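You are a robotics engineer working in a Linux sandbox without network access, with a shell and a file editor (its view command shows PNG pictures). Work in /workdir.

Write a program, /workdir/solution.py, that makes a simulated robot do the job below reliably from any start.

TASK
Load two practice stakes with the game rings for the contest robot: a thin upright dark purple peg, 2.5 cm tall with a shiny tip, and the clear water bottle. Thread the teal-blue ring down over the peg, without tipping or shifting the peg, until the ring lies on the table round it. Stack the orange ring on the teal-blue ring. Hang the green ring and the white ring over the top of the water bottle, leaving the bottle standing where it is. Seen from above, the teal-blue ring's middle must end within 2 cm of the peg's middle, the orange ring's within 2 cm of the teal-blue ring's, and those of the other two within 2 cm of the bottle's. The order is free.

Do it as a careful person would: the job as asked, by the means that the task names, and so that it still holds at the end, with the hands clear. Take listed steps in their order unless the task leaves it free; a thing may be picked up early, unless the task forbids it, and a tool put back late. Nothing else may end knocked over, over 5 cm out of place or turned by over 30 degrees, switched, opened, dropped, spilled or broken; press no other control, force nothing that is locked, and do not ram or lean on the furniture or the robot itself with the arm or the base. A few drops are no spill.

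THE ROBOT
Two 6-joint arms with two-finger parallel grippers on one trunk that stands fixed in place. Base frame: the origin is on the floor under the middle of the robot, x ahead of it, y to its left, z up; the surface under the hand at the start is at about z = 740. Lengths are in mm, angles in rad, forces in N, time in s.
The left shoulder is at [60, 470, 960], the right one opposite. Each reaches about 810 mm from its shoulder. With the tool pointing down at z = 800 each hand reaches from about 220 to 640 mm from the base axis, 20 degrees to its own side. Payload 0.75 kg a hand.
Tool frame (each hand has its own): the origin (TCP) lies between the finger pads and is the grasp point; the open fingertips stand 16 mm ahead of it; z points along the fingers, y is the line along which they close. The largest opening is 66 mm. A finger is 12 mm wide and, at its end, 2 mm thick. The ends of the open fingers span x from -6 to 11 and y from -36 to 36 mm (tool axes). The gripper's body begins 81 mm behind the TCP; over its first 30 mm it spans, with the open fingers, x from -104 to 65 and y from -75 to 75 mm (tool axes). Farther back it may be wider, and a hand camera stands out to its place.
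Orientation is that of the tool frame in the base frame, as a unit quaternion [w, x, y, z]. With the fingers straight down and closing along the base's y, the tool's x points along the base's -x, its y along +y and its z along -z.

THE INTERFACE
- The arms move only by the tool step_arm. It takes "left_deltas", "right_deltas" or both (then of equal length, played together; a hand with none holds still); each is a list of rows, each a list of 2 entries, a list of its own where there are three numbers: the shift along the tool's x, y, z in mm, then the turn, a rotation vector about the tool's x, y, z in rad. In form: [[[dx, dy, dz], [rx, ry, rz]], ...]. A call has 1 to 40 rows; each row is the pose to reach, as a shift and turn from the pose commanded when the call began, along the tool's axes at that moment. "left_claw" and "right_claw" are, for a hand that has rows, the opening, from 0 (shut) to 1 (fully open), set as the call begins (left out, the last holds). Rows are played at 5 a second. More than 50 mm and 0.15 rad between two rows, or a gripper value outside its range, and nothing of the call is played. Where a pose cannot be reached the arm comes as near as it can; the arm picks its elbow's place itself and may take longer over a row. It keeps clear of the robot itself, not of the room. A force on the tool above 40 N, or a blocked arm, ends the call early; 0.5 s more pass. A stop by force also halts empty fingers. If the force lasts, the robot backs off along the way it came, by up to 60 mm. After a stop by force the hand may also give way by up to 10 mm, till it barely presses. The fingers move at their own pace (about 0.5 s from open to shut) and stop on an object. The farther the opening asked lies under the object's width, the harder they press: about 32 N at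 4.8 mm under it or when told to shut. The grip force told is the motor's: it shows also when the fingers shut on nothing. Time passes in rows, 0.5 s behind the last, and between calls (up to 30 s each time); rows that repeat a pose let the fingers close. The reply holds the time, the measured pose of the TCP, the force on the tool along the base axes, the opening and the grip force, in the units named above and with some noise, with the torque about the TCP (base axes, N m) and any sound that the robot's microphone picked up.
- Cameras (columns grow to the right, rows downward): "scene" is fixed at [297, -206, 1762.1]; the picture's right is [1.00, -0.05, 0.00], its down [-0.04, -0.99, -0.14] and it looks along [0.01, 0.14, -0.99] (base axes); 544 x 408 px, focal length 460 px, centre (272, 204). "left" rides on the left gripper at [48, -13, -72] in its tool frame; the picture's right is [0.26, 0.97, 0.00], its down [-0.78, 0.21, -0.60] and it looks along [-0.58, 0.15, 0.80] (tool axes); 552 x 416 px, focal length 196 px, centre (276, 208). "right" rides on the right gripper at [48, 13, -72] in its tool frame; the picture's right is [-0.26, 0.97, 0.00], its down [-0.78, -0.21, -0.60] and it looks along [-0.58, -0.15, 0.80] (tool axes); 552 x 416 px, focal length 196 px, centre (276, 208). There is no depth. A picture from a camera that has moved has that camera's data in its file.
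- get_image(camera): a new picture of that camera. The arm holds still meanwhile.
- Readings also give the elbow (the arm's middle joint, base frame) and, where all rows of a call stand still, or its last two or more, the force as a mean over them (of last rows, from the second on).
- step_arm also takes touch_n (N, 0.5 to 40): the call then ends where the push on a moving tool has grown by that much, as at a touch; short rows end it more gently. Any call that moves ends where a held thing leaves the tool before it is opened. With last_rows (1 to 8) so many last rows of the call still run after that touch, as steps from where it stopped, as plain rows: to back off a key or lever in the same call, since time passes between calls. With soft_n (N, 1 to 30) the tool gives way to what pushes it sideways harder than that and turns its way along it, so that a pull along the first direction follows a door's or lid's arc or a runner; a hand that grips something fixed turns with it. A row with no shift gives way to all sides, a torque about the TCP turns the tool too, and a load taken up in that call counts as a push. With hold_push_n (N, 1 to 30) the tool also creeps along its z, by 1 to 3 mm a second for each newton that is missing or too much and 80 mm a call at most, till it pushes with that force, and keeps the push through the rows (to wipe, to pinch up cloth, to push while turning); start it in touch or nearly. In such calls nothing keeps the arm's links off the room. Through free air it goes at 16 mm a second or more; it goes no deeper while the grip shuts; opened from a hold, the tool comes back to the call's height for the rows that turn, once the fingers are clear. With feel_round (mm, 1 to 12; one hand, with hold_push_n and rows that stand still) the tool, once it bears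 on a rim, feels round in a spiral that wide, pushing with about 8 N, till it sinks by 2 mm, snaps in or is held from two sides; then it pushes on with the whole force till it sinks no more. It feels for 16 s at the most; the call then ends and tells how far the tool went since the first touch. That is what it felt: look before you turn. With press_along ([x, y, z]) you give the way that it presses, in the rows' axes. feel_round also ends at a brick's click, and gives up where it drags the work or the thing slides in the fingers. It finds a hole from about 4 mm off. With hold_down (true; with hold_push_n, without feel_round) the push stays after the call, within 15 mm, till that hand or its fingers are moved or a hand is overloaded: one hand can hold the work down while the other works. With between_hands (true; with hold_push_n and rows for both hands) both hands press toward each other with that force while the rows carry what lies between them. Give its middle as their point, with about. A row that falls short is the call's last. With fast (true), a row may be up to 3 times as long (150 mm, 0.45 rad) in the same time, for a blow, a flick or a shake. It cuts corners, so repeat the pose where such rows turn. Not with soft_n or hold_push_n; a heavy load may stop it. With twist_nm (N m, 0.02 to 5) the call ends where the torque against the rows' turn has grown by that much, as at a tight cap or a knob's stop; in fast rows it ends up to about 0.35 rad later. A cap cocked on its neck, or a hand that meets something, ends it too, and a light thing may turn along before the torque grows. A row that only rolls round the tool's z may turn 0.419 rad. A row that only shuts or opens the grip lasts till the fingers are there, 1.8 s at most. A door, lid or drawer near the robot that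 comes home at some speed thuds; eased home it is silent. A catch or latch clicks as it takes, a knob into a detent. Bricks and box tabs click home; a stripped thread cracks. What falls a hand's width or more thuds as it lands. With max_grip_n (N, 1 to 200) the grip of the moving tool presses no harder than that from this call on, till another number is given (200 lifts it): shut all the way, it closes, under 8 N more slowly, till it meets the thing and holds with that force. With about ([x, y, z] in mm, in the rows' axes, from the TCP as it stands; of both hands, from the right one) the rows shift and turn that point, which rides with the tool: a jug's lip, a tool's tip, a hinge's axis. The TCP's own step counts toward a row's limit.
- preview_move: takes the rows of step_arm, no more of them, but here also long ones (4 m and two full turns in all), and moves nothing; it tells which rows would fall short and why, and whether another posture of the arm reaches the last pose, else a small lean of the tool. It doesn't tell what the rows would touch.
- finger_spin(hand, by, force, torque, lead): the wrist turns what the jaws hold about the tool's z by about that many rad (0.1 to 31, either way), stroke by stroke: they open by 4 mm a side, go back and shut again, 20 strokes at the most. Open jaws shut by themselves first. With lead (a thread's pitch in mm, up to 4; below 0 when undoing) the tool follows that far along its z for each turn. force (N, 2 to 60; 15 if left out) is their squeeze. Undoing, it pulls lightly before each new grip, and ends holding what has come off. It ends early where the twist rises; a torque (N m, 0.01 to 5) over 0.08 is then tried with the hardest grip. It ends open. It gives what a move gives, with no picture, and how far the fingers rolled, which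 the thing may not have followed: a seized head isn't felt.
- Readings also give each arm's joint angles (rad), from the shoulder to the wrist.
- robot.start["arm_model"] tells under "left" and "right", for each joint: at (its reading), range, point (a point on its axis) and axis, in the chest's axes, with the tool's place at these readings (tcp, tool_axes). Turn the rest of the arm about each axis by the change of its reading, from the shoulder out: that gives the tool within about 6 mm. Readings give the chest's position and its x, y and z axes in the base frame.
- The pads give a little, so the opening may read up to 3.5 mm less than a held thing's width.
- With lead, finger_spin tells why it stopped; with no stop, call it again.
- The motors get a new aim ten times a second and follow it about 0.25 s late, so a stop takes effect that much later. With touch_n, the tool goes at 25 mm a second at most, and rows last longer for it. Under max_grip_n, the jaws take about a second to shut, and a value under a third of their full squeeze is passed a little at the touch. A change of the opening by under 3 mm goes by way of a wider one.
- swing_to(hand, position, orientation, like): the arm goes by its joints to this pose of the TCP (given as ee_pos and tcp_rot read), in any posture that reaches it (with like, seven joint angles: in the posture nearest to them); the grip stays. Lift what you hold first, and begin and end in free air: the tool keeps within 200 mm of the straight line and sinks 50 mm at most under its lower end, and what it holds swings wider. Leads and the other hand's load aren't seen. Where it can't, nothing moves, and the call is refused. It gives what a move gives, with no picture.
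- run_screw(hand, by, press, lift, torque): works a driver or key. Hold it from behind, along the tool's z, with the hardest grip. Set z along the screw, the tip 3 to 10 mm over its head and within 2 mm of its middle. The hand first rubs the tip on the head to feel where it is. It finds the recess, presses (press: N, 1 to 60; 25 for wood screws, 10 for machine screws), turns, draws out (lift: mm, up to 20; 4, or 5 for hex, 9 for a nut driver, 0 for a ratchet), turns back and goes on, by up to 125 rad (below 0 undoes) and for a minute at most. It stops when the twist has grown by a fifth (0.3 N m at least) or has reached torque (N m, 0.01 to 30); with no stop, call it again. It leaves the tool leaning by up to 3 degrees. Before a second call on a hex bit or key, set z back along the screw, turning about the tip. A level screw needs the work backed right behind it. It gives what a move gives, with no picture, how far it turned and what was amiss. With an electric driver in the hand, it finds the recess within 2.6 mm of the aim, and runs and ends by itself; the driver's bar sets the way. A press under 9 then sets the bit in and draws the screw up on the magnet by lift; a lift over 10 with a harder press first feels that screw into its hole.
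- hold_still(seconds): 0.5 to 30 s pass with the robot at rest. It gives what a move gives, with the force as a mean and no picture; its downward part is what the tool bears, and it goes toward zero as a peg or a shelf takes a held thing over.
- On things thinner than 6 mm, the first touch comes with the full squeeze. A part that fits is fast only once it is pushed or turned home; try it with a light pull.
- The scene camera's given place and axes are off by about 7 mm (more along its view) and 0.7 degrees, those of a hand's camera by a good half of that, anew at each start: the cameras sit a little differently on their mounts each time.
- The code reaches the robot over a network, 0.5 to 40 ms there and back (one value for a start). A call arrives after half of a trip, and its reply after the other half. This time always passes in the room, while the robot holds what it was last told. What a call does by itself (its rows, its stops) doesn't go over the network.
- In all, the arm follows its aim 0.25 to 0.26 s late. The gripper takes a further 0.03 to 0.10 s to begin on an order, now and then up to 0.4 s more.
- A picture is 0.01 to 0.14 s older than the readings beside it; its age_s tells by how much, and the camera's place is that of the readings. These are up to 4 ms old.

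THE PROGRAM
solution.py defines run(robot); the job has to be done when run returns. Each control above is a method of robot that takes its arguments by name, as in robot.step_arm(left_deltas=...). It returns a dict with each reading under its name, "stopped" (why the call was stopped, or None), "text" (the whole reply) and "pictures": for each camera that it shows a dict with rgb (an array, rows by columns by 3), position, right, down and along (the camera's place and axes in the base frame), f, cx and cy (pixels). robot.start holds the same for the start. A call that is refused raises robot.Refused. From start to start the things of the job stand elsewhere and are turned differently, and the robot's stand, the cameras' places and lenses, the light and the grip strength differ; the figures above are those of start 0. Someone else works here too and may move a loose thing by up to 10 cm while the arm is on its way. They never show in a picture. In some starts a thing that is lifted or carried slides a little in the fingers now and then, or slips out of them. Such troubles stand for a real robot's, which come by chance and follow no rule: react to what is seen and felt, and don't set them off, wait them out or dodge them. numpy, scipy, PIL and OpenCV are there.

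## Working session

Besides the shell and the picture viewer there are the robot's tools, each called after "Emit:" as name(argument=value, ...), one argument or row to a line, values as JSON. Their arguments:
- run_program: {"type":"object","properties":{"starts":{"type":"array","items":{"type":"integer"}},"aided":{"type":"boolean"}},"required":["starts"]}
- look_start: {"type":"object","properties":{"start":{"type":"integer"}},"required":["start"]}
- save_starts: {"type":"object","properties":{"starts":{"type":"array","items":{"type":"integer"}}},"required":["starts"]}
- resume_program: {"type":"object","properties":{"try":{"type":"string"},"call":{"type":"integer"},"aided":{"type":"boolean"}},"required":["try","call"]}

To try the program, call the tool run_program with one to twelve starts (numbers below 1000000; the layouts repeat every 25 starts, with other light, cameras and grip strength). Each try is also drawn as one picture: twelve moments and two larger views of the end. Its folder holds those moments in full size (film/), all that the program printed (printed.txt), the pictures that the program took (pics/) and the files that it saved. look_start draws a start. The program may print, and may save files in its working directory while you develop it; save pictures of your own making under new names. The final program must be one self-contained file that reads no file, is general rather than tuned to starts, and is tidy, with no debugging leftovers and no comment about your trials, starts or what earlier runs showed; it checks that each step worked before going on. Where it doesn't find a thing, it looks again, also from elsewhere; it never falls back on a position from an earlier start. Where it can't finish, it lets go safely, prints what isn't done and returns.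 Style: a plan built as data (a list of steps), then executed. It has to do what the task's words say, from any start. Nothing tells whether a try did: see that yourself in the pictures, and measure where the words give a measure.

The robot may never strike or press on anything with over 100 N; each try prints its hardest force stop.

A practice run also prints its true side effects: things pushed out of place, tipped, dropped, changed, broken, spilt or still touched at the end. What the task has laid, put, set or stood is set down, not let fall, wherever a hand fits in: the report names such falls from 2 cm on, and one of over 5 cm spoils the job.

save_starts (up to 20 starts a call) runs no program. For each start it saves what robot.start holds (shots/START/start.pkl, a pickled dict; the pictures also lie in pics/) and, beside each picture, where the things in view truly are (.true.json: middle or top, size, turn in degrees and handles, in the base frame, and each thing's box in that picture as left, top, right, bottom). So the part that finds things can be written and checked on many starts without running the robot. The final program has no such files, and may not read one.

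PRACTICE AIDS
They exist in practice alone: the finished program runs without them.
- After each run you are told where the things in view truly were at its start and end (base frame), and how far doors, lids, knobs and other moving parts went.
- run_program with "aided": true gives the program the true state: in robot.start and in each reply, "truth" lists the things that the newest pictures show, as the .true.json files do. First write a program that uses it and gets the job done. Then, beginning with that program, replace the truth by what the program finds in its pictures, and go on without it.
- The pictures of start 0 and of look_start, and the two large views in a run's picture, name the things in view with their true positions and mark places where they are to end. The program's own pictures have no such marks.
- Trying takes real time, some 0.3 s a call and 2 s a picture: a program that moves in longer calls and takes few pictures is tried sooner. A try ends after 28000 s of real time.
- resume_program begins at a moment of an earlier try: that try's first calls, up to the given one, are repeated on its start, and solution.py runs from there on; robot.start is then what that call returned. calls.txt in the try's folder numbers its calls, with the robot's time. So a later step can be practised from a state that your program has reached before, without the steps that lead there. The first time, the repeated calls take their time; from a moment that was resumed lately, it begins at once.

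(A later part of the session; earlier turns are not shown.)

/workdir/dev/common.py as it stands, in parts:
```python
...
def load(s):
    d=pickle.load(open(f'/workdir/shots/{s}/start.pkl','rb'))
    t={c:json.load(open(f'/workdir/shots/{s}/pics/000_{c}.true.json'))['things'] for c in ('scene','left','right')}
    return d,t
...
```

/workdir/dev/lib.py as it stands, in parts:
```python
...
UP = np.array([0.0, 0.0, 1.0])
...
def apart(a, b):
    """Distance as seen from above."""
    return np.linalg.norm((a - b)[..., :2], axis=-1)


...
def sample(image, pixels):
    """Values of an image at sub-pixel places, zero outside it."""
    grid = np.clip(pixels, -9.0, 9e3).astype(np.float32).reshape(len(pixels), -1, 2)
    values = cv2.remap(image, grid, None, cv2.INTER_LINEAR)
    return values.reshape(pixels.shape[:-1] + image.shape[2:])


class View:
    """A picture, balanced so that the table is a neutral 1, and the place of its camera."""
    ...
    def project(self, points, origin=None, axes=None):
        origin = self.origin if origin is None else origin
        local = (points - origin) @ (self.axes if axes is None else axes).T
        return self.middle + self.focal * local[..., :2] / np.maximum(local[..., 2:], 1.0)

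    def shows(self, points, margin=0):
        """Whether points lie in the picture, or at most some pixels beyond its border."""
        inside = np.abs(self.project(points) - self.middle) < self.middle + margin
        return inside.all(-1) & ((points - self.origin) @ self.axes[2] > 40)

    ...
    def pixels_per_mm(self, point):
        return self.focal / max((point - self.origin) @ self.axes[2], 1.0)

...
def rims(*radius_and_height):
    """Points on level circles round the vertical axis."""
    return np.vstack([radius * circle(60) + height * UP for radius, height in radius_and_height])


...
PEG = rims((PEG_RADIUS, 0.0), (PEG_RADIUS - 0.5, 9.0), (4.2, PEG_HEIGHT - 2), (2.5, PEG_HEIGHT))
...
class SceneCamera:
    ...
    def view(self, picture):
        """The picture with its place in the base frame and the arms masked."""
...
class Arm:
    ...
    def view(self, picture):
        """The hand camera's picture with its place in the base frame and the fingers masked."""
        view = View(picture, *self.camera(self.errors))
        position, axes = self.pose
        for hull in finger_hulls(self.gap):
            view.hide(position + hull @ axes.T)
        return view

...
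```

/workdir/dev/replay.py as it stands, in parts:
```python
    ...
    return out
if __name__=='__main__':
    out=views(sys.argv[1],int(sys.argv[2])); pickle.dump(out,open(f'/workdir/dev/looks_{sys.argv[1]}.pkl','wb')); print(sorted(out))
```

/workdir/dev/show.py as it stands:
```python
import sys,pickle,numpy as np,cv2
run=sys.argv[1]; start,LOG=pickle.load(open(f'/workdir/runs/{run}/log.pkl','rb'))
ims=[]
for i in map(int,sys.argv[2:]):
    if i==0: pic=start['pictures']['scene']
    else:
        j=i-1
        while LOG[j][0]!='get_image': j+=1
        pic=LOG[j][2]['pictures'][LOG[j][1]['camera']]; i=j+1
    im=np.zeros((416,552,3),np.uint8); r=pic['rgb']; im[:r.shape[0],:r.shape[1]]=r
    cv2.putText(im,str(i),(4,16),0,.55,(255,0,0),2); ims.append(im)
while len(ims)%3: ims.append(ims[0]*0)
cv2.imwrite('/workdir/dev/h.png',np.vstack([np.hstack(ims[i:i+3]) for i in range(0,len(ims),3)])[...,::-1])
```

Emit:
run_program(
  starts=[21,1,4,6,18,10],
  aided=true,
)

```text
start 21: the program ran to its end; ended at 244 s after 139 calls; force stops 0; side effects: none; picture: runs/009_start21/film.png
truly, at the start (base frame, mm): game ring middle [482.0, 313.0, 753.0], turned 95.0 degrees; side table top [610.0, 70.0, 740.0], turned -90.0 degrees; game ring middle [308.0, 344.0, 753.0], turned 20.0 degrees; game ring middle [442.0, -143.0, 753.0], turned 141.0 degrees; water bottle middle [469.0, 15.0, 846.0], turned -180.0 degrees; game ring middle [301.0, 74.0, 753.0], turned -83.0 degrees; stepped spacer stack middle [450.0, 194.0, 752.0], turned -90.0 degrees; lid middle [469.0, 15.0, 950.0], turned -180.0 degrees
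truly, at the end (base frame, mm): game ring middle [452.0, 194.0, 753.0], turned -155.0 degrees; side table top [610.0, 70.0, 740.0], turned -90.0 degrees; game ring middle [450.0, 194.0, 779.0], turned 81.0 degrees; game ring middle [469.0, 15.0, 897.0], turned 59.0 degrees; water bottle middle [469.0, 15.0, 846.0], turned -180.0 degrees; game ring middle [468.0, 12.0, 923.0], turned -103.0 degrees; stepped spacer stack middle [450.0, 194.0, 752.0], turned -90.0 degrees; outlet tester middle [346.0, -441.0, 753.0], turned -60.0 degrees; build log middle [450.0, 530.0, 746.0], turned -90.0 degrees
truly, parts that move: lift stick turns from -24 (shut) to 24 (open) degrees: -0 at the start, -0 to -0 on the way, -0 at the end; desk lamp switch slides from 0 (shut) to 2 (open) mm: -0 at the start, -0 to -0 on the way, -0 at the end; surface cleaner trigger turns from 0 (shut) to 20 (open) degrees: -0 at the start, -0 to -0 on the way, -0 at the end
the peg is not to be seen where it was
the peg is not to be seen where it was
the peg is not to be seen where it was
the peg is not to be seen where it was
the peg is not to be seen where it was
All four rings are on their stakes.

start 1: the program ran to its end; ended at 204 s after 113 calls; force stops 0; side effects: none; picture: runs/009_start1/film.png
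truly, at the start (base frame, mm): game ring middle [393.0, 306.0, 753.0], turned -134.0 degrees; side table top [560.0, 20.0, 740.0], turned -90.0 degrees; game ring middle [312.0, 103.0, 753.0], turned 154.0 degrees; game ring middle [383.0, -273.0, 753.0], turned 69.0 degrees; water bottle middle [567.0, -284.0, 846.0], turned 134.0 degrees; game ring middle [328.0, -96.0, 753.0], turned 105.0 degrees; lid middle [567.0, -284.0, 950.0], turned 134.0 degrees; surface cleaner trigger middle [730.0, -211.0, 965.0], turned to -0.0 degrees (shut 0.0, open 20.0)
truly, at the end (base frame, mm): game ring middle [519.0, -36.0, 753.0], turned 26.0 degrees; side table top [560.0, 20.0, 740.0], turned -90.0 degrees; game ring middle [520.0, -35.0, 779.0], turned 125.0 degrees; game ring middle [567.0, -284.0, 895.0], turned -121.0 degrees; water bottle middle [567.0, -284.0, 846.0], turned 134.0 degrees; game ring middle [565.0, -285.0, 921.0], turned -44.0 degrees; stepped spacer stack middle [517.0, -32.0, 752.0], turned -90.0 degrees; lid middle [567.0, -284.0, 950.0], turned 134.0 degrees; outlet tester middle [296.0, -491.0, 753.0], turned -60.0 degrees; build log middle [400.0, 480.0, 746.0], turned -90.0 degrees; sponge middle [488.0, -470.0, 756.0]; vice jaw middle [190.0, 750.0, 810.0], slid to 0.0 (shut 0.0, open 80.0); lift stick middle [426.0, -713.0, 797.0], turned to -0.0 degrees (shut -24.0, open 24.0); claw button middle [449.0, -691.0, 784.0], slid to -0.0 (shut 0.0, open 2.0)
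truly, parts that move: surface cleaner trigger turns from 0 (shut) to 20 (open) degrees: -0 at the start, -0 to -0 on the way, -0 at the end; vice jaw slides from 0 (shut) to 80 (open) mm: 0 at the start, 0 to 0 on the way, 0 at the end; lift stick turns from -24 (shut) to 24 (open) degrees: -0 at the start, -0 to -0 on the way, -0 at the end; desk lamp switch slides from 0 (shut) to 2 (open) mm: -0 at the start, -0 to -0 on the way, -0 at the end; conveyor button slides from 0 (shut) to 2 (open) mm: -0 at the start, -0 to -0 on the way, -0 at the end; claw button slides from 0 (shut) to 2 (open) mm: -0 at the start, -0 to -0 on the way, -0 at the end; drive stick turns from -24 (shut) to 24 (open) degrees: 0 at the start, 0 to 0 on the way, 0 at the end
All four rings are on their stakes.

start 4: the program ran to its end; ended at 162 s after 84 calls; force stops 0; side effects: none; picture: runs/009_start4/film.png
truly, at the start (base frame, mm): game ring middle [436.0, 132.0, 753.0], turned 4.0 degrees; side table top [560.0, 70.0, 740.0], turned -90.0 degrees; game ring middle [249.0, 229.0, 753.0], turned 172.0 degrees; game ring middle [292.0, -315.0, 753.0], turned 104.0 degrees; water bottle middle [485.0, -301.0, 846.0], turned -132.0 degrees; game ring middle [368.0, -150.0, 753.0], turned -73.0 degrees; stepped spacer stack middle [525.0, 142.0, 752.0], turned -90.0 degrees; lid middle [485.0, -301.0, 950.0], turned -132.0 degrees
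truly, at the end (base frame, mm): game ring middle [436.0, 132.0, 753.0], turned 4.0 degrees; side table top [560.0, 70.0, 740.0], turned -90.0 degrees; game ring middle [249.0, 229.0, 753.0], turned 172.0 degrees; game ring middle [485.0, -301.0, 897.0], turned -99.0 degrees; water bottle middle [485.0, -301.0, 846.0], turned -132.0 degrees; game ring middle [483.0, -302.0, 923.0], turned 42.0 degrees; stepped spacer stack middle [525.0, 142.0, 752.0], turned -90.0 degrees; lid middle [485.0, -301.0, 950.0], turned -132.0 degrees; outlet tester middle [296.0, -441.0, 753.0], turned -60.0 degrees; build log middle [400.0, 530.0, 746.0], turned -90.0 degrees; lift stick middle [426.0, -663.0, 797.0], turned to -0.0 degrees (shut -24.0, open 24.0); sponge middle [450.0, -465.0, 756.0]
truly, parts that move: lift stick turns from -24 (shut) to 24 (open) degrees: -0 at the start, -0 to -0 on the way, -0 at the end; surface cleaner trigger turns from 0 (shut) to 20 (open) degrees: -0 at the start, -0 to -0 on the way, -0 at the end; desk lamp switch slides from 0 (shut) to 2 (open) mm: -0 at the start, -0 to -0 on the way, -0 at the end; drive stick turns from -24 (shut) to 24 (open) degrees: 0 at the start, 0 to 0 on the way, 0 at the end; conveyor button slides from 0 (shut) to 2 (open) mm: -0 at the start, -0 to -0 on the way, -0 at the end; controller power button slides from 0 (shut) to 2 (open) mm: -0 at the start, -0 to -0 on the way, -0 at the end
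Trouble: no hand can take the teal-blue ring to the peg
Trouble: no hand can take the teal-blue ring to the peg
Trouble: no hand can take the teal-blue ring to the peg
Trouble: no hand can take the teal-blue ring to the peg
Trouble: no hand can take the teal-blue ring to the peg
Trouble: no hand can take the teal-blue ring to the peg
Not done: the teal-blue ring is not on the peg.
Not done: the orange ring is not on the peg.

start 6: the program ran to its end; ended at 208 s after 112 calls; force stops 0; side effects: none; picture: runs/009_start6/film.png
truly, at the start (base frame, mm): game ring middle [489.0, 210.0, 753.0], turned -175.0 degrees; side table top [610.0, 20.0, 740.0], turned -90.0 degrees; game ring middle [308.0, 293.0, 753.0], turned 5.0 degrees; game ring middle [352.0, -302.0, 753.0], turned -13.0 degrees; water bottle middle [460.0, -141.0, 846.0], turned -73.0 degrees; game ring middle [304.0, -108.0, 753.0], turned 174.0 degrees; stepped spacer stack middle [468.0, 57.0, 752.0], turned -90.0 degrees; lid middle [460.0, -141.0, 950.0], turned -73.0 degrees
truly, at the end (base frame, mm): game ring middle [469.0, 55.0, 753.0], turned 73.0 degrees; side table top [610.0, 20.0, 740.0], turned -90.0 degrees; game ring middle [469.0, 54.0, 779.0], turned 166.0 degrees; game ring middle [460.0, -141.0, 897.0], turned -138.0 degrees; water bottle middle [460.0, -141.0, 846.0], turned -73.0 degrees; game ring middle [457.0, -143.0, 923.0], turned -34.0 degrees; stepped spacer stack middle [468.0, 57.0, 752.0], turned -90.0 degrees; lid middle [460.0, -141.0, 950.0], turned -73.0 degrees; outlet tester middle [346.0, -491.0, 753.0], turned -60.0 degrees; vice jaw middle [240.0, 750.0, 810.0], slid to 0.0 (shut 0.0, open 80.0); build log middle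 [450.0, 480.0, 746.0], turned -90.0 degrees
truly, parts that move: vice jaw slides from 0 (shut) to 80 (open) mm: 0 at the start, 0 to 0 on the way, 0 at the end; surface cleaner trigger turns from 0 (shut) to 20 (open) degrees: -0 at the start, -0 to -0 on the way, -0 at the end; lift stick turns from -24 (shut) to 24 (open) degrees: -0 at the start, -0 to -0 on the way, -0 at the end
All four rings are on their stakes.

start 18: the program ran to its end; ended at 266 s after 136 calls; force stops 0; side effects: none; picture: runs/009_start18/film.png
truly, at the start (base frame, mm): game ring middle [495.0, 344.0, 753.0], turned -178.0 degrees; side table top [560.0, 70.0, 740.0], turned -90.0 degrees; game ring middle [376.0, 131.0, 753.0], turned 90.0 degrees; game ring middle [360.0, -293.0, 753.0], turned -99.0 degrees; water bottle middle [413.0, -109.0, 846.0], turned -101.0 degrees; game ring middle [251.0, -24.0, 753.0], turned -9.0 degrees; stepped spacer stack middle [525.0, 127.0, 752.0], turned -90.0 degrees; lid middle [413.0, -109.0, 950.0], turned -101.0 degrees
truly, at the end (base frame, mm): game ring middle [525.0, 126.0, 753.0], turned 15.0 degrees; side table top [560.0, 70.0, 740.0], turned -90.0 degrees; game ring middle [525.0, 125.0, 779.0], turned -20.0 degrees; game ring middle [413.0, -110.0, 897.0], turned 143.0 degrees; water bottle middle [413.0, -109.0, 846.0], turned -101.0 degrees; game ring middle [410.0, -110.0, 923.0], turned -149.0 degrees; stepped spacer stack middle [525.0, 127.0, 752.0], turned -90.0 degrees; outlet tester middle [296.0, -441.0, 753.0], turned -60.0 degrees; build log middle [400.0, 530.0, 746.0], turned -90.0 degrees; lift stick middle [426.0, -663.0, 797.0], turned to -0.0 degrees (shut -24.0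, open 24.0); lid middle [413.0, -109.0, 950.0], turned -101.0 degrees; sponge middle [483.0, -420.0, 756.0]
truly, parts that move: lift stick turns from -24 (shut) to 24 (open) degrees: -0 at the start, -0 to -0 on the way, -0 at the end; drive stick turns from -24 (shut) to 24 (open) degrees: 0 at the start, 0 to 0 on the way, 0 at the end; surface cleaner trigger turns from 0 (shut) to 20 (open) degrees: -0 at the start, -0 to -0 on the way, -0 at the end; desk lamp switch slides from 0 (shut) to 2 (open) mm: -0 at the start, -0 to -0 on the way, -0 at the end
the peg is not to be seen where it was
the peg is not to be seen where it was
the peg is not to be seen where it was
the peg is not to be seen where it was
All four rings are on their stakes.

start 10: the program ran to its end; ended at 205 s after 114 calls; force stops 0; side effects: none; picture: runs/009_start10/film.png
truly, at the start (base frame, mm): game ring middle [478.0, 233.0, 753.0], turned -174.0 degrees; side table top [610.0, 20.0, 740.0], turned -90.0 degrees; game ring middle [319.0, 220.0, 753.0], turned 61.0 degrees; game ring middle [329.0, -238.0, 753.0], turned 140.0 degrees; water bottle middle [497.0, -105.0, 846.0], turned -15.0 degrees; game ring middle [367.0, 44.0, 753.0], turned -164.0 degrees; stepped spacer stack middle [516.0, 99.0, 752.0], turned -90.0 degrees; lid middle [497.0, -105.0, 950.0], turned -15.0 degrees; build log middle [450.0, 480.0, 746.0], turned -90.0 degrees
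truly, at the end (base frame, mm): game ring middle [516.0, 101.0, 753.0], turned 56.0 degrees; side table top [610.0, 20.0, 740.0], turned -90.0 degrees; game ring middle [515.0, 101.0, 779.0], turned -120.0 degrees; game ring middle [497.0, -105.0, 897.0], turned -70.0 degrees; water bottle middle [497.0, -105.0, 846.0], turned -15.0 degrees; game ring middle [495.0, -106.0, 923.0], turned -173.0 degrees; stepped spacer stack middle [516.0, 99.0, 752.0], turned -90.0 degrees; outlet tester middle [346.0, -491.0, 753.0], turned -60.0 degrees; build log middle [450.0, 480.0, 746.0], turned -90.0 degrees; vice jaw middle [240.0, 750.0, 810.0], slid to 0.0 (shut 0.0, open 80.0); sponge middle [500.0, -403.0, 756.0]
truly, parts that move: vice jaw slides from 0 (shut) to 80 (open) mm: 0 at the start, 0 to 0 on the way, 0 at the end; desk lamp switch slides from 0 (shut) to 2 (open) mm: -0 at the start, -0 to -0 on the way, -0 at the end; surface cleaner trigger turns from 0 (shut) to 20 (open) degrees: -0 at the start, -0 to -0 on the way, -0 at the end
All four rings are on their stakes.
```

```bash
cd /workdir/runs; grep -h "hunch\|peg d\|STEP\|choose\|TROUBLE\|anew" 009_start21/trace.txt | head -24 | cut -c1-150; echo; grep -h "hunch\|peg d\|STEP\|choose\|TROUBLE\|anew" 009_start18/trace.txt | head -24 | cut -c1-150; grep -h "choose" 009_start4/trace.txt | head -3; grep -h "thread 0.0\|LEFT" 009_start{1,6,10}/trace.txt | grep " 9[0-9][0-9]\.\]), [0-9]*) (\| 89[0-9]\.\]" | cut -c1-150; cd ../dev; python show.py 009_start21 5 8 20; cp h.png h1.png; python show.py 009_start18 5 8 20;  python -c "
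import cv2,numpy as np
cv2.imwrite('h.png',np.vstack([cv2.imread('h1.png'),cv2.imread('h.png')]))"
```

```text
[0]  anew bottle [473.2  14.7 956. ] None
[0]  anew green [ 446.7 -142.8  752.7] None
[0]  anew orange [308.7 342.6 752.7] None
[0]  anew teal [483.1 312.6 752.7] None
[0]  anew white [303.9  72.3 752.7] None
[3] STEP Step(ring='teal', stake='peg', after=None)
[3]  hunch [447.4 198.6 740. ] 0.16 off [-2.6  4.6  0.5]
[7]  hunch [240.5  51.  740. ] 0.04 off [-209.5 -143.     0.5]
[14]  hunch [453.2 196.1 740. ] 0.05 off [3.2 2.1 0.5]
[18]  hunch [203.6  96.9 740. ] 0.03 off [-246.4  -97.1    0.5]
[24]  hunch [446.6 196.9 740. ] 0.13 off [-3.4  2.9  0.5]
[28]  hunch [361.5 346.6 740. ] 0.03 off [-88.5 152.6   0.5]
[30]  hunch [448.5 196.  740. ] 0.04 off [-1.5  2.   0.5]
[32]   l peg d213 s0.80 n0 chi0 [452.2 193.2 740. ] off [ 2.2 -0.8  0.5]
[32]  choose teal 3.44 ('left', array([  0. , -23.4, -52.3]))
[47]   l peg d189 s0.80 n0 chi0 [452.5 192.8 740. ] off [ 2.5 -1.2  0.5]
[53]   l peg d129 s0.80 n0 chi0 [452.2 192.4 740.1] off [ 2.2 -1.6  0.6]
[55]   l peg d123 s0.80 n0 chi0 [452.2 192.  740.1] off [ 2.2 -2.   0.6]
[59]   l peg d192 s0.80 n0 chi0 [452.2 192.1 740.1] off [ 2.2 -1.9  0.6]
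[59] STEP Step(ring='orange', stake='peg', after='teal')
[59]  choose orange 0.86 ('left', array([  0. , -23.4, -52.3]))
[73]   l peg d190 s0.80 n0 chi0 [452.5 192.  740.1] off [ 2.5 -2.   0.6]
[76]   l peg d144 s0.80 n0 chi0 [452.3 191.9 740.2] off [ 2.3 -2.1  0.7]
[79]   l peg d145 s0.80 n0 chi0 [452.3 191.8 740.2] off [ 2.3 -2.2  0.7]

[0]  anew bottle [ 425.2 -109.3  956. ] None
[0]  anew green [ 370.1 -292.2  752.7] None
[0]  anew orange [383.8 136.5 752.7] None
[0]  anew teal [504.  352.9 752.7] None
[0]  anew white [251.2 -16.  752.7] None
[3] STEP Step(ring='teal', stake='peg', after=None)
[3]  hunch [534.9 134.  740. ] 1.02 off [9.9 7.  0.5]
[7]  hunch [487.5 464.  740. ] 0.05 off [-37.5 337.    0.5]
[13]  hunch [528.5 128.5 740. ] 0.59 off [3.5 1.5 0.5]
[17]  hunch [ 188.8 -117.3  740. ] 0.03 off [-336.2 -244.3    0.5]
[25]  hunch [525.5 126.2 740. ] 0.21 off [ 0.5 -0.8  0.5]
[27]   l peg d207 s0.81 n39 chi0 [528.9 124.4 740. ] off [ 3.9 -2.6  0.5]
[27]  choose teal 1.6 ('left', array([  0. , -23.4, -52.3]))
[43]   l peg d193 s0.75 n36 chi0 [529.4 124.1 740. ] off [ 4.4 -2.9  0.5]
[48]   l peg d134 s0.80 n0 chi0 [529.4 124.1 740. ] off [ 4.4 -2.9  0.5]
[50]   l peg d129 s0.80 n0 chi0 [529.4 124.1 740. ] off [ 4.4 -2.9  0.5]
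[54]   l peg d206 s0.80 n0 chi0 [529.2 124.  740. ] off [ 4.2 -3.   0.5]
[54] STEP Step(ring='orange', stake='peg', after='teal')
[54]  choose orange 0.86 ('left', array([  0. , -23.4, -52.3]))
[70]   l peg d243 s0.80 n0 chi0 [529.2 124.  740. ] off [ 4.2 -3.   0.5]
[73]   l peg d147 s0.80 n0 chi0 [529.2 124.  740. ] off [ 4.2 -3.   0.5]
[75]   l peg d149 s0.80 n0 chi0 [529.3 124.1 740.1] off [ 4.3 -2.9  0.6]
[79]   l peg d221 s0.80 n0 chi0 [529.3 124.3 740.1] off [ 4.3 -2.7  0.6]
[79] STEP Step(ring='green', stake='bottle', after=None)
[5]  choose teal 50.0 None
[8]  choose teal 50.0 None
[22]  choose green 0.85 ('right', array([  0. ,  23.4, -52.3]))
[80]  thread 0.0 [-3.  -0.9  1.2] [-0.   0.1 57.3] (array([ 564., -285.,  911.]), 1) (array([ 567., -284.,  950.]), 0)
[84] LEFT (array([ 567., -284.,  895.]), 0) (array([ 567., -284.,  950.]), 0)
[107]  thread 0.0 [-2.4 -0.4  2.1] [-0.8  0.5 57.3] (array([ 565., -285.,  926.]), 1) (array([ 567., -284.,  950.]), 0)
[111] LEFT (array([ 565., -285.,  921.]), 0) (array([ 567., -284.,  950.]), 0)
[79]  thread 0.0 [-1.3 -1.7 -0. ] [ 0.7 -1.  57.3] (array([ 458., -143.,  910.]), 1) (array([ 460., -141.,  950.]), 0)
[83] LEFT (array([ 460., -141.,  897.]), 2) (array([ 460., -141.,  950.]), 0)
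[106]  thread 0.0 [-5.5 -1.7  0.7] [-0.6 -0.4 57.3] (array([ 458., -143.,  926.]), 1) (array([ 460., -141.,  950.]), 0)
[110] LEFT (array([ 457., -143.,  923.]), 2) (array([ 460., -141.,  950.]), 0)
[82]  thread 0.0 [-1.3 -2.2  0.1] [-0.5  0.1 57.3] (array([ 496., -107.,  908.]), 0) (array([ 497., -105.,  950.]), 0)
[86] LEFT (array([ 497., -105.,  897.]), 2) (array([ 497., -105.,  950.]), 0)
[108]  thread 0.0 [-2.1 -1.2 -0.3] [-0.4 -0.2 57.3] (array([ 495., -106.,  925.]), 1) (array([ 497., -105.,  950.]), 0)
[112] LEFT (array([ 495., -106.,  923.]), 1) (array([ 497., -105.,  950.]), 0)
```

View /workdir/dev/h.png

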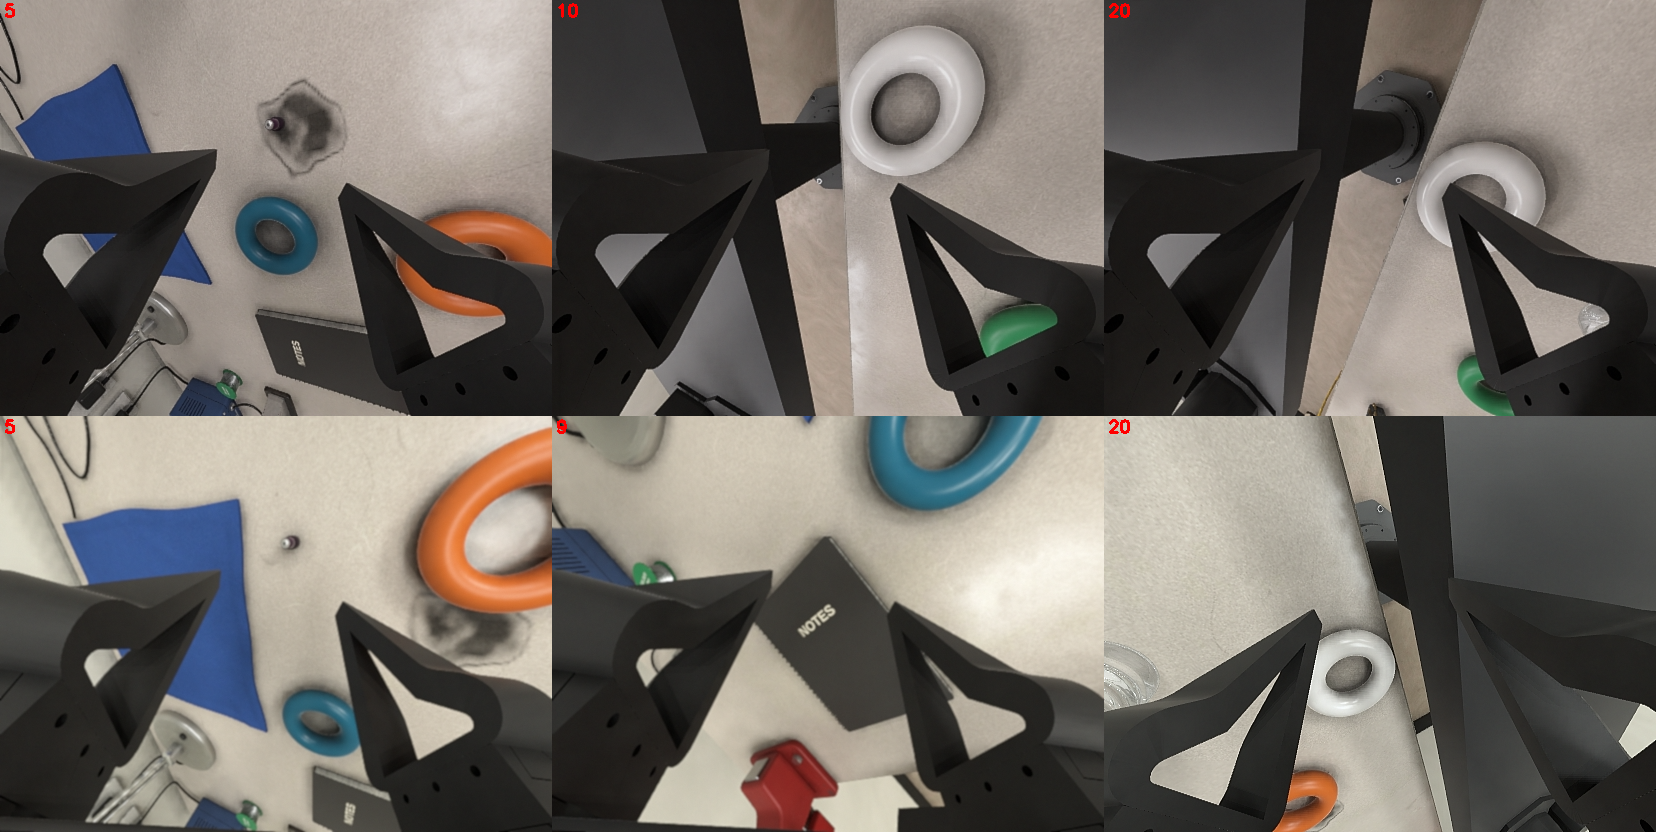

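```bash
cd /workdir/dev && nproc && (for r in 008_start7 008_start0 009_start21 009_start1 009_start4 009_start6 009_start18 009_start10; do python replay.py $r 999 >/dev/null 2>&1 & done; wait); ls -la looks_* | awk '{print $5,$9}'; cat > pegdata.py <<'EOF'
import sys,pickle,glob; sys.path.insert(0,'/workdir/dev')
import numpy as np
import lib; from lib import *
def data(limit=280):
    for f in sorted(glob.glob('/workdir/dev/looks_*.pkl')):
        if '007' in f: continue
        L=pickle.load(open(f,'rb')); true=None
        for i,e in L.items():
            for t in e['truth'] or []:
                if t['name'][:3]=='ste': true=np.r_[t['centre'][:2],740.]
        for i,e in L.items():
            if e['pic'] is None or e['pic']['f']>300: continue
            for t in e['truth'] or []:
                if t['name'][:3]=='ste': true=np.r_[t['centre'][:2],740.]
            v=View(e['pic'],e['peg']['origin'],e['peg']['axes']); v.clear=e['peg']['clear'].astype(np.float32)
            yield f[19:-4],i,v,true,e
if __name__=='__main__':
    ims=[]
    for run,i,v,true,e in data():
        if v.shows(true) and np.linalg.norm(true-v.origin)<280 and sample(v.clear,v.project(true+PEG)[None]).mean()>.5:
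            c=v.project(true+12*UP); h=int(22*v.pixels_per_mm(true))
            im=cv2.resize(cv2.getRectSubPix((e['pic']['rgb']*(.7+.3*v.clear[...,None])).astype(np.uint8),(2*h,2*h),tuple(c)),(110,110),interpolation=cv2.INTER_CUBIC)
            cv2.putText(im,f'{run[9:]}:{i}',(2,10),0,.38,(255,0,0),1); ims.append(im)
    while len(ims)%14: ims.append(ims[0]*0)
    cv2.imwrite('h.png',np.vstack([np.hstack(ims[i:i+14]) for i in range(0,len(ims),14)])[...,::-1])
EOF
python pegdata.py
```

```text
2
122366637 looks_007_start7.pkl
114472589 looks_008_start0.pkl
83852699 looks_008_start3.pkl
83848361 looks_008_start7.pkl
83854889 looks_009_start1.pkl
83841097 looks_009_start10.pkl
104493557 looks_009_start18.pkl
110680911 looks_009_start21.pkl
74942590 looks_009_start4.pkl
83834627 looks_009_start6.pkl
```

View /workdir/dev/h.png

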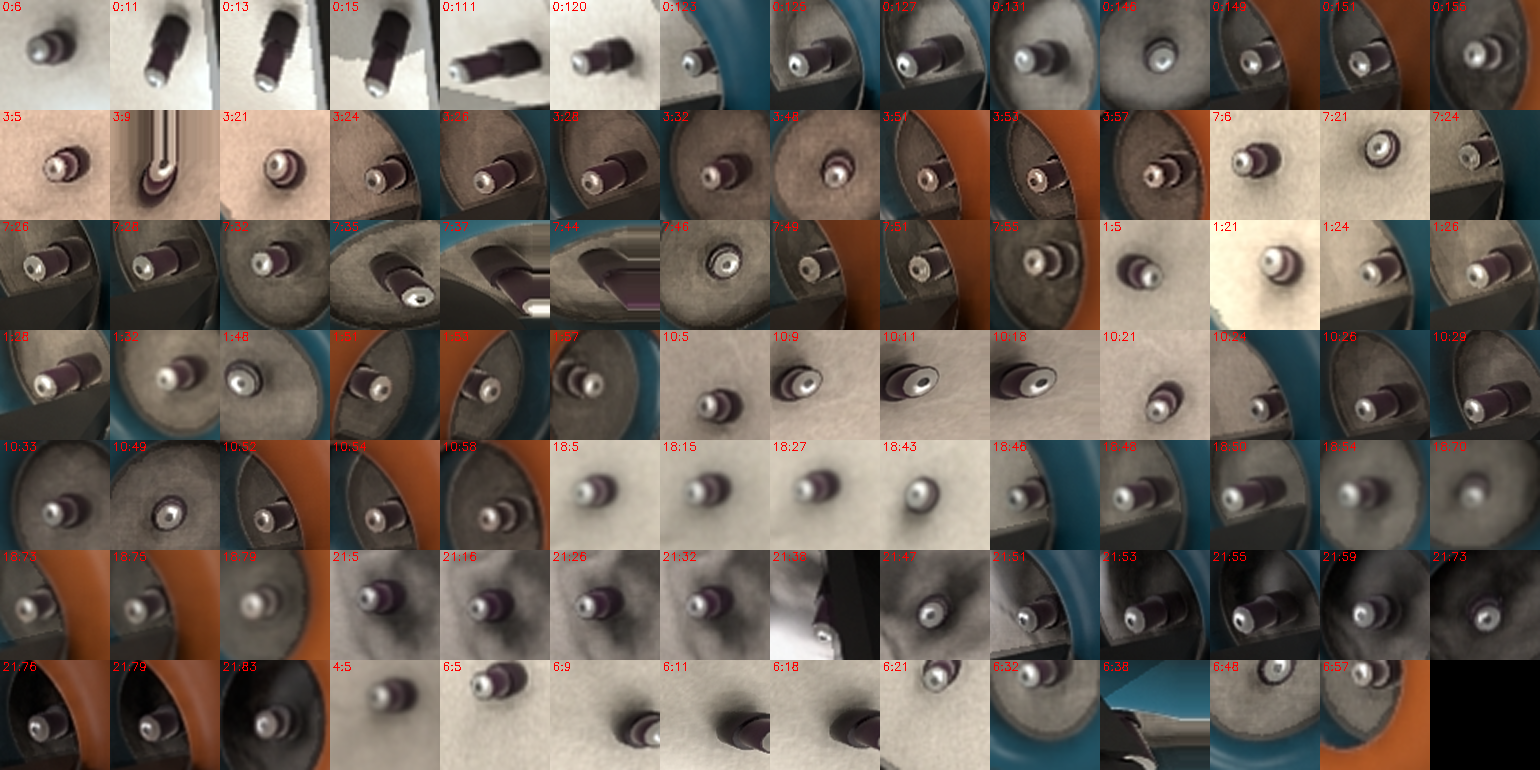

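```bash
cd /workdir/dev && cat > t_peg3.py <<'EOF'
from pegdata import *
import time
TIP=rims((2.2,23.5))[::6]; BODY=rims((4.6,4),(4.8,10),(2.8,16))[::5]; AROUND=rims((10,24),(11,8))[::6]
def feats(view,feet):
    def at(image,points): return sample(image,view.project(feet[:,None]+points))
    sight=view.origin-feet; slant=sight[:,None,:2]/sight[:,None,2:]
    free=np.linalg.norm(BODY[:,:2]+(23.5-BODY[:,2:])*slant,axis=2)>4.5
    w=free/free.sum(1,keepdims=True)
    purple=np.ascontiguousarray(view.rgb@np.float32([.5,-1,.5]))
    tip=at(view.value,TIP).mean(1); body=(at(view.value,BODY)*w).sum(1); ar=at(view.value,AROUND)
    p=(at(purple,BODY)*w).sum(1)-np.median(at(purple,AROUND),axis=1)
    sat=at(view.saturation,TIP).mean(1)
    clear=np.minimum(at(view.clear,TIP).min(1),(at(view.clear,BODY)*w).sum(1))
    return np.column_stack([tip,body,np.percentile(ar,30,axis=1),np.percentile(ar,80,axis=1),p,sat,clear])
out=[]
for run,i,v,true,e in data():
    s=np.arange(-170,171,2.); feet=np.r_[v.origin[:2],740]+np.stack(np.meshgrid(s,s,[0.]),-1).reshape(-1,3)
    feet=feet[v.shows(feet+12*UP,-12)&(np.linalg.norm(feet-v.origin,axis=1)<280)&(feet[:,0]>170)]
    if not len(feet): continue
    F=feats(v,feet); k=(F[:,0]-F[:,1]>0.03)&(F[:,6]>.6)&(F[:,4]>0)
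    seen=v.shows(true+12*UP,-12) and np.linalg.norm(true-v.origin)<270 and sample(v.clear,v.project(true+PEG)[None]).mean()>.8
    out.append((run[9:],i,bool(seen),F[k].astype(np.float32),apart(feet[k],true),feet[k]))
pickle.dump(out,open('pegf.pkl','wb'))
EOF
time python t_peg3.py; cat > t_peg4.py <<'EOF'
import pickle,numpy as np
from lib import ramp
np.set_printoptions(precision=2,suppress=True,linewidth=200)
out=pickle.load(open('pegf.pkl','rb'))
def score(F):
    tip,body,lo,hi,p,sat,clear=F.T
    stands=np.maximum(lo-body,tip-hi)
    return np.minimum(np.minimum((tip-body)/.15,stands/.12),p/.02)*(sat<.3)
T=[];N=[]
for run,i,seen,F,d,feet in out:
    if not len(F):
        if seen: T.append((0,run,i,None))
        continue
    s=score(F); lim=28
    if seen: j=np.where(d<lim,s,-1).argmax(); T.append((s[j] if d[j]<lim else 0,run,i,F[j]))
    j=np.where(d>=lim+8,s,-1).argmax(); N.append((s[j],run,i,F[j],feet[j].round()))
for t in sorted(T,key=lambda x:x[0])[:12]: print('T %.2f'%t[0],*t[1:])
print(len(T),np.percentile([t[0] for t in T],[25,50,75]))
for t in sorted(N,key=lambda x:-x[0])[:10]: print('N %.2f'%t[0],*t[1:])
EOF
python t_peg4.py
```

```text
T -0.70 7 37 [0.47 0.4  0.31 0.69 0.02 0.14 0.72]
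T 0.55 0 146 [0.87 0.41 0.59 0.65 0.01 0.09 1.  ]
T 0.63 0 155 [0.79 0.34 0.31 0.41 0.01 0.05 1.  ]
T 0.64 1 48 [0.94 0.42 0.56 0.63 0.01 0.09 1.  ]
T 0.65 21 83 [0.56 0.43 0.11 0.31 0.01 0.09 1.  ]
T 0.70 18 70 [0.77 0.46 0.49 0.55 0.01 0.05 1.  ]
T 0.72 18 79 [0.68 0.51 0.41 0.44 0.01 0.03 1.  ]
T 0.76 1 57 [0.7  0.32 0.37 0.42 0.02 0.04 1.  ]
T 0.77 0 131 [0.87 0.28 0.41 0.66 0.02 0.1  1.  ]
T 0.80 10 58 [0.78 0.34 0.36 0.41 0.02 0.05 1.  ]
T 0.88 7 55 [0.79 0.32 0.33 0.42 0.02 0.06 1.  ]
T 0.94 21 59 [0.86 0.25 0.25 0.42 0.02 0.1  1.  ]
67 [1.07 1.5  1.88]
N 1.57 21 68 [1.89 1.47 1.4  1.69 0.03 0.14 0.64] [313. 285. 740.]
N 1.44 21 55 [1.08 0.8  0.97 1.1  0.03 0.   1.  ] [612. 113. 740.]
N 1.40 21 79 [1.07 0.81 0.98 1.09 0.03 0.01 1.  ] [618. 104. 740.]
N 1.39 21 53 [1.08 0.79 0.96 1.1  0.04 0.01 1.  ] [615. 110. 740.]
N 1.35 21 76 [1.07 0.82 0.98 1.09 0.03 0.01 1.  ] [618. 105. 740.]
N 1.29 10 43 [2.21 1.73 1.47 2.04 0.03 0.23 0.6 ] [319. 168. 740.]
N 1.26 21 51 [1.09 0.85 1.   1.1  0.04 0.01 1.  ] [629.  96. 740.]
N 1.25 21 66 [1.79 1.45 1.39 1.64 0.04 0.12 0.6 ] [309. 285. 740.]
N 1.21 21 73 [0.73 0.55 0.72 1.02 0.02 0.01 0.62] [349. 110. 740.]
N 1.20 3 107 [0.98 0.79 0.65 0.84 0.02 0.04 1.  ] [ 586. -177.  740.]
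real	0m54.798s
user	0m51.769s
sys	0m2.376s
```

```bash
cd /workdir/dev && sed -i 's|    return np.minimum(np.minimum((tip-body)/.15,stands/.12),p/.02)\*(sat<.3)|    return np.min([(1-body/tip)/.3,stands/.13,(p+.005)/.02,(.8-body)/.25,(tip-.3)/.25,(.35-sat)/.15],0)|' t_peg4.py && python t_peg4.py
```

```text
T -0.65 7 37 [0.47 0.4  0.31 0.69 0.02 0.14 0.72]
T 0.80 0 146 [0.87 0.41 0.59 0.65 0.01 0.09 1.  ]
T 0.87 21 83 [0.73 0.37 0.14 0.3  0.01 0.05 1.  ]
T 0.88 18 79 [0.85 0.39 0.39 0.46 0.01 0.04 1.  ]
T 0.88 0 155 [0.79 0.34 0.31 0.41 0.01 0.05 1.  ]
T 0.89 1 48 [0.94 0.42 0.56 0.63 0.01 0.09 1.  ]
T 0.95 18 70 [0.77 0.46 0.49 0.55 0.01 0.05 1.  ]
T 1.01 1 57 [0.7  0.32 0.37 0.42 0.02 0.04 1.  ]
T 1.02 0 131 [0.87 0.28 0.41 0.66 0.02 0.1  1.  ]
T 1.03 6 18 [0.56 0.31 0.65 1.03 0.02 0.13 1.  ]
T 1.05 10 58 [0.78 0.34 0.36 0.41 0.02 0.05 1.  ]
T 1.13 7 55 [0.79 0.32 0.33 0.42 0.02 0.06 1.  ]
67 [1.3  1.57 1.77]
N 1.03 18 60 [0.81 0.54 0.67 0.91 0.02 0.02 0.68] [404. 191. 740.]
N 0.97 21 73 [0.76 0.51 0.7  1.03 0.01 0.01 0.68] [347. 108. 740.]
N 0.90 3 42 [1.29 0.56 0.75 1.26 0.01 0.03 1.  ] [202. 237. 740.]
N 0.79 7 55 [0.86 0.58 0.69 0.93 0.01 0.01 0.65] [397. 149. 740.]
N 0.79 3 40 [1.21 0.47 0.6  1.22 0.01 0.03 1.  ] [184. 241. 740.]
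N 0.79 1 39 [0.8  0.57 0.68 0.97 0.01 0.02 0.81] [345. 158. 740.]
N 0.76 3 94 [0.98 0.46 0.59 0.98 0.01 0.02 1.  ] [180.  21. 740.]
N 0.74 7 24 [1.   0.42 0.61 1.01 0.01 0.02 1.  ] [212. 153. 740.]
N 0.74 7 91 [1.01 0.41 0.54 1.01 0.01 0.03 1.  ] [201.  39. 740.]
N 0.72 7 28 [1.05 0.58 0.71 1.06 0.01 0.02 1.  ] [215. 120. 740.]
```

```bash
cd /workdir/dev && sed -i 's|np.percentile(ar,30,axis=1),np.percentile(ar,80,axis=1)|np.percentile(ar,10,axis=1),np.percentile(ar,85,axis=1)|' t_peg3.py && python t_peg3.py && sed -i 's|(.35-sat)/.15\],0)|(.35-sat)/.15,(clear-.7)*9],0)|' t_peg4.py && python t_peg4.py
```

```text
T -0.25 6 18 [0.95 0.86 0.   0.99 0.   0.01 1.  ]
T 0.00 7 37 [1.25 1.16 0.71 1.27 0.   0.05 1.  ]
T 0.21 6 11 [1.04 0.32 0.   1.02 0.03 0.08 1.  ]
T 0.39 21 5 [0.93 0.34 0.31 0.88 0.06 0.07 1.  ]
T 0.54 21 26 [0.91 0.32 0.28 0.84 0.05 0.07 1.  ]
T 0.80 0 146 [0.87 0.41 0.43 0.65 0.01 0.09 1.  ]
T 0.85 1 24 [0.78 0.39 0.5  0.81 0.02 0.07 0.79]
T 0.86 0 11 [1.27 0.57 0.68 1.39 0.03 0.05 1.  ]
T 0.87 21 83 [0.73 0.37 0.06 0.31 0.01 0.05 1.  ]
T 0.88 18 79 [0.85 0.39 0.3  0.46 0.01 0.04 1.  ]
T 0.88 21 32 [0.97 0.35 0.31 0.86 0.05 0.07 1.  ]
T 0.88 0 155 [0.79 0.34 0.25 0.43 0.01 0.05 1.  ]
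67 [1.05 1.47 1.67]
N 0.58 18 60 [0.8  0.55 0.63 0.87 0.01 0.01 0.78] [400. 195. 740.]
N 0.56 10 43 [1.38 0.61 0.   1.23 0.01 0.08 1.  ] [249. 326. 740.]
N 0.54 7 93 [1.01 0.55 0.64 1.03 0.01 0.03 1.  ] [222.  26. 740.]
N 0.51 7 39 [1.35 0.61 0.69 1.39 0.01 0.05 1.  ] [205. 306. 740.]
N 0.51 1 92 [1.   0.52 0.6  1.01 0.01 0.02 1.  ] [207. -10. 740.]
N 0.50 21 91 [0.75 0.64 0.32 0.68 0.01 0.01 0.97] [ 446. -154.  740.]
N 0.48 1 11 [1.17 0.68 0.46 1.1  0.01 0.27 1.  ] [320. 145. 740.]
N 0.48 21 93 [0.73 0.62 0.25 0.64 0.01 0.01 0.9 ] [ 445. -155.  740.]
N 0.47 10 41 [1.38 0.63 0.   1.17 0.   0.09 1.  ] [251. 327. 740.]
N 0.47 10 69 [0.67 0.56 0.29 0.56 0.   0.08 1.  ] [ 359. -188.  740.]
```

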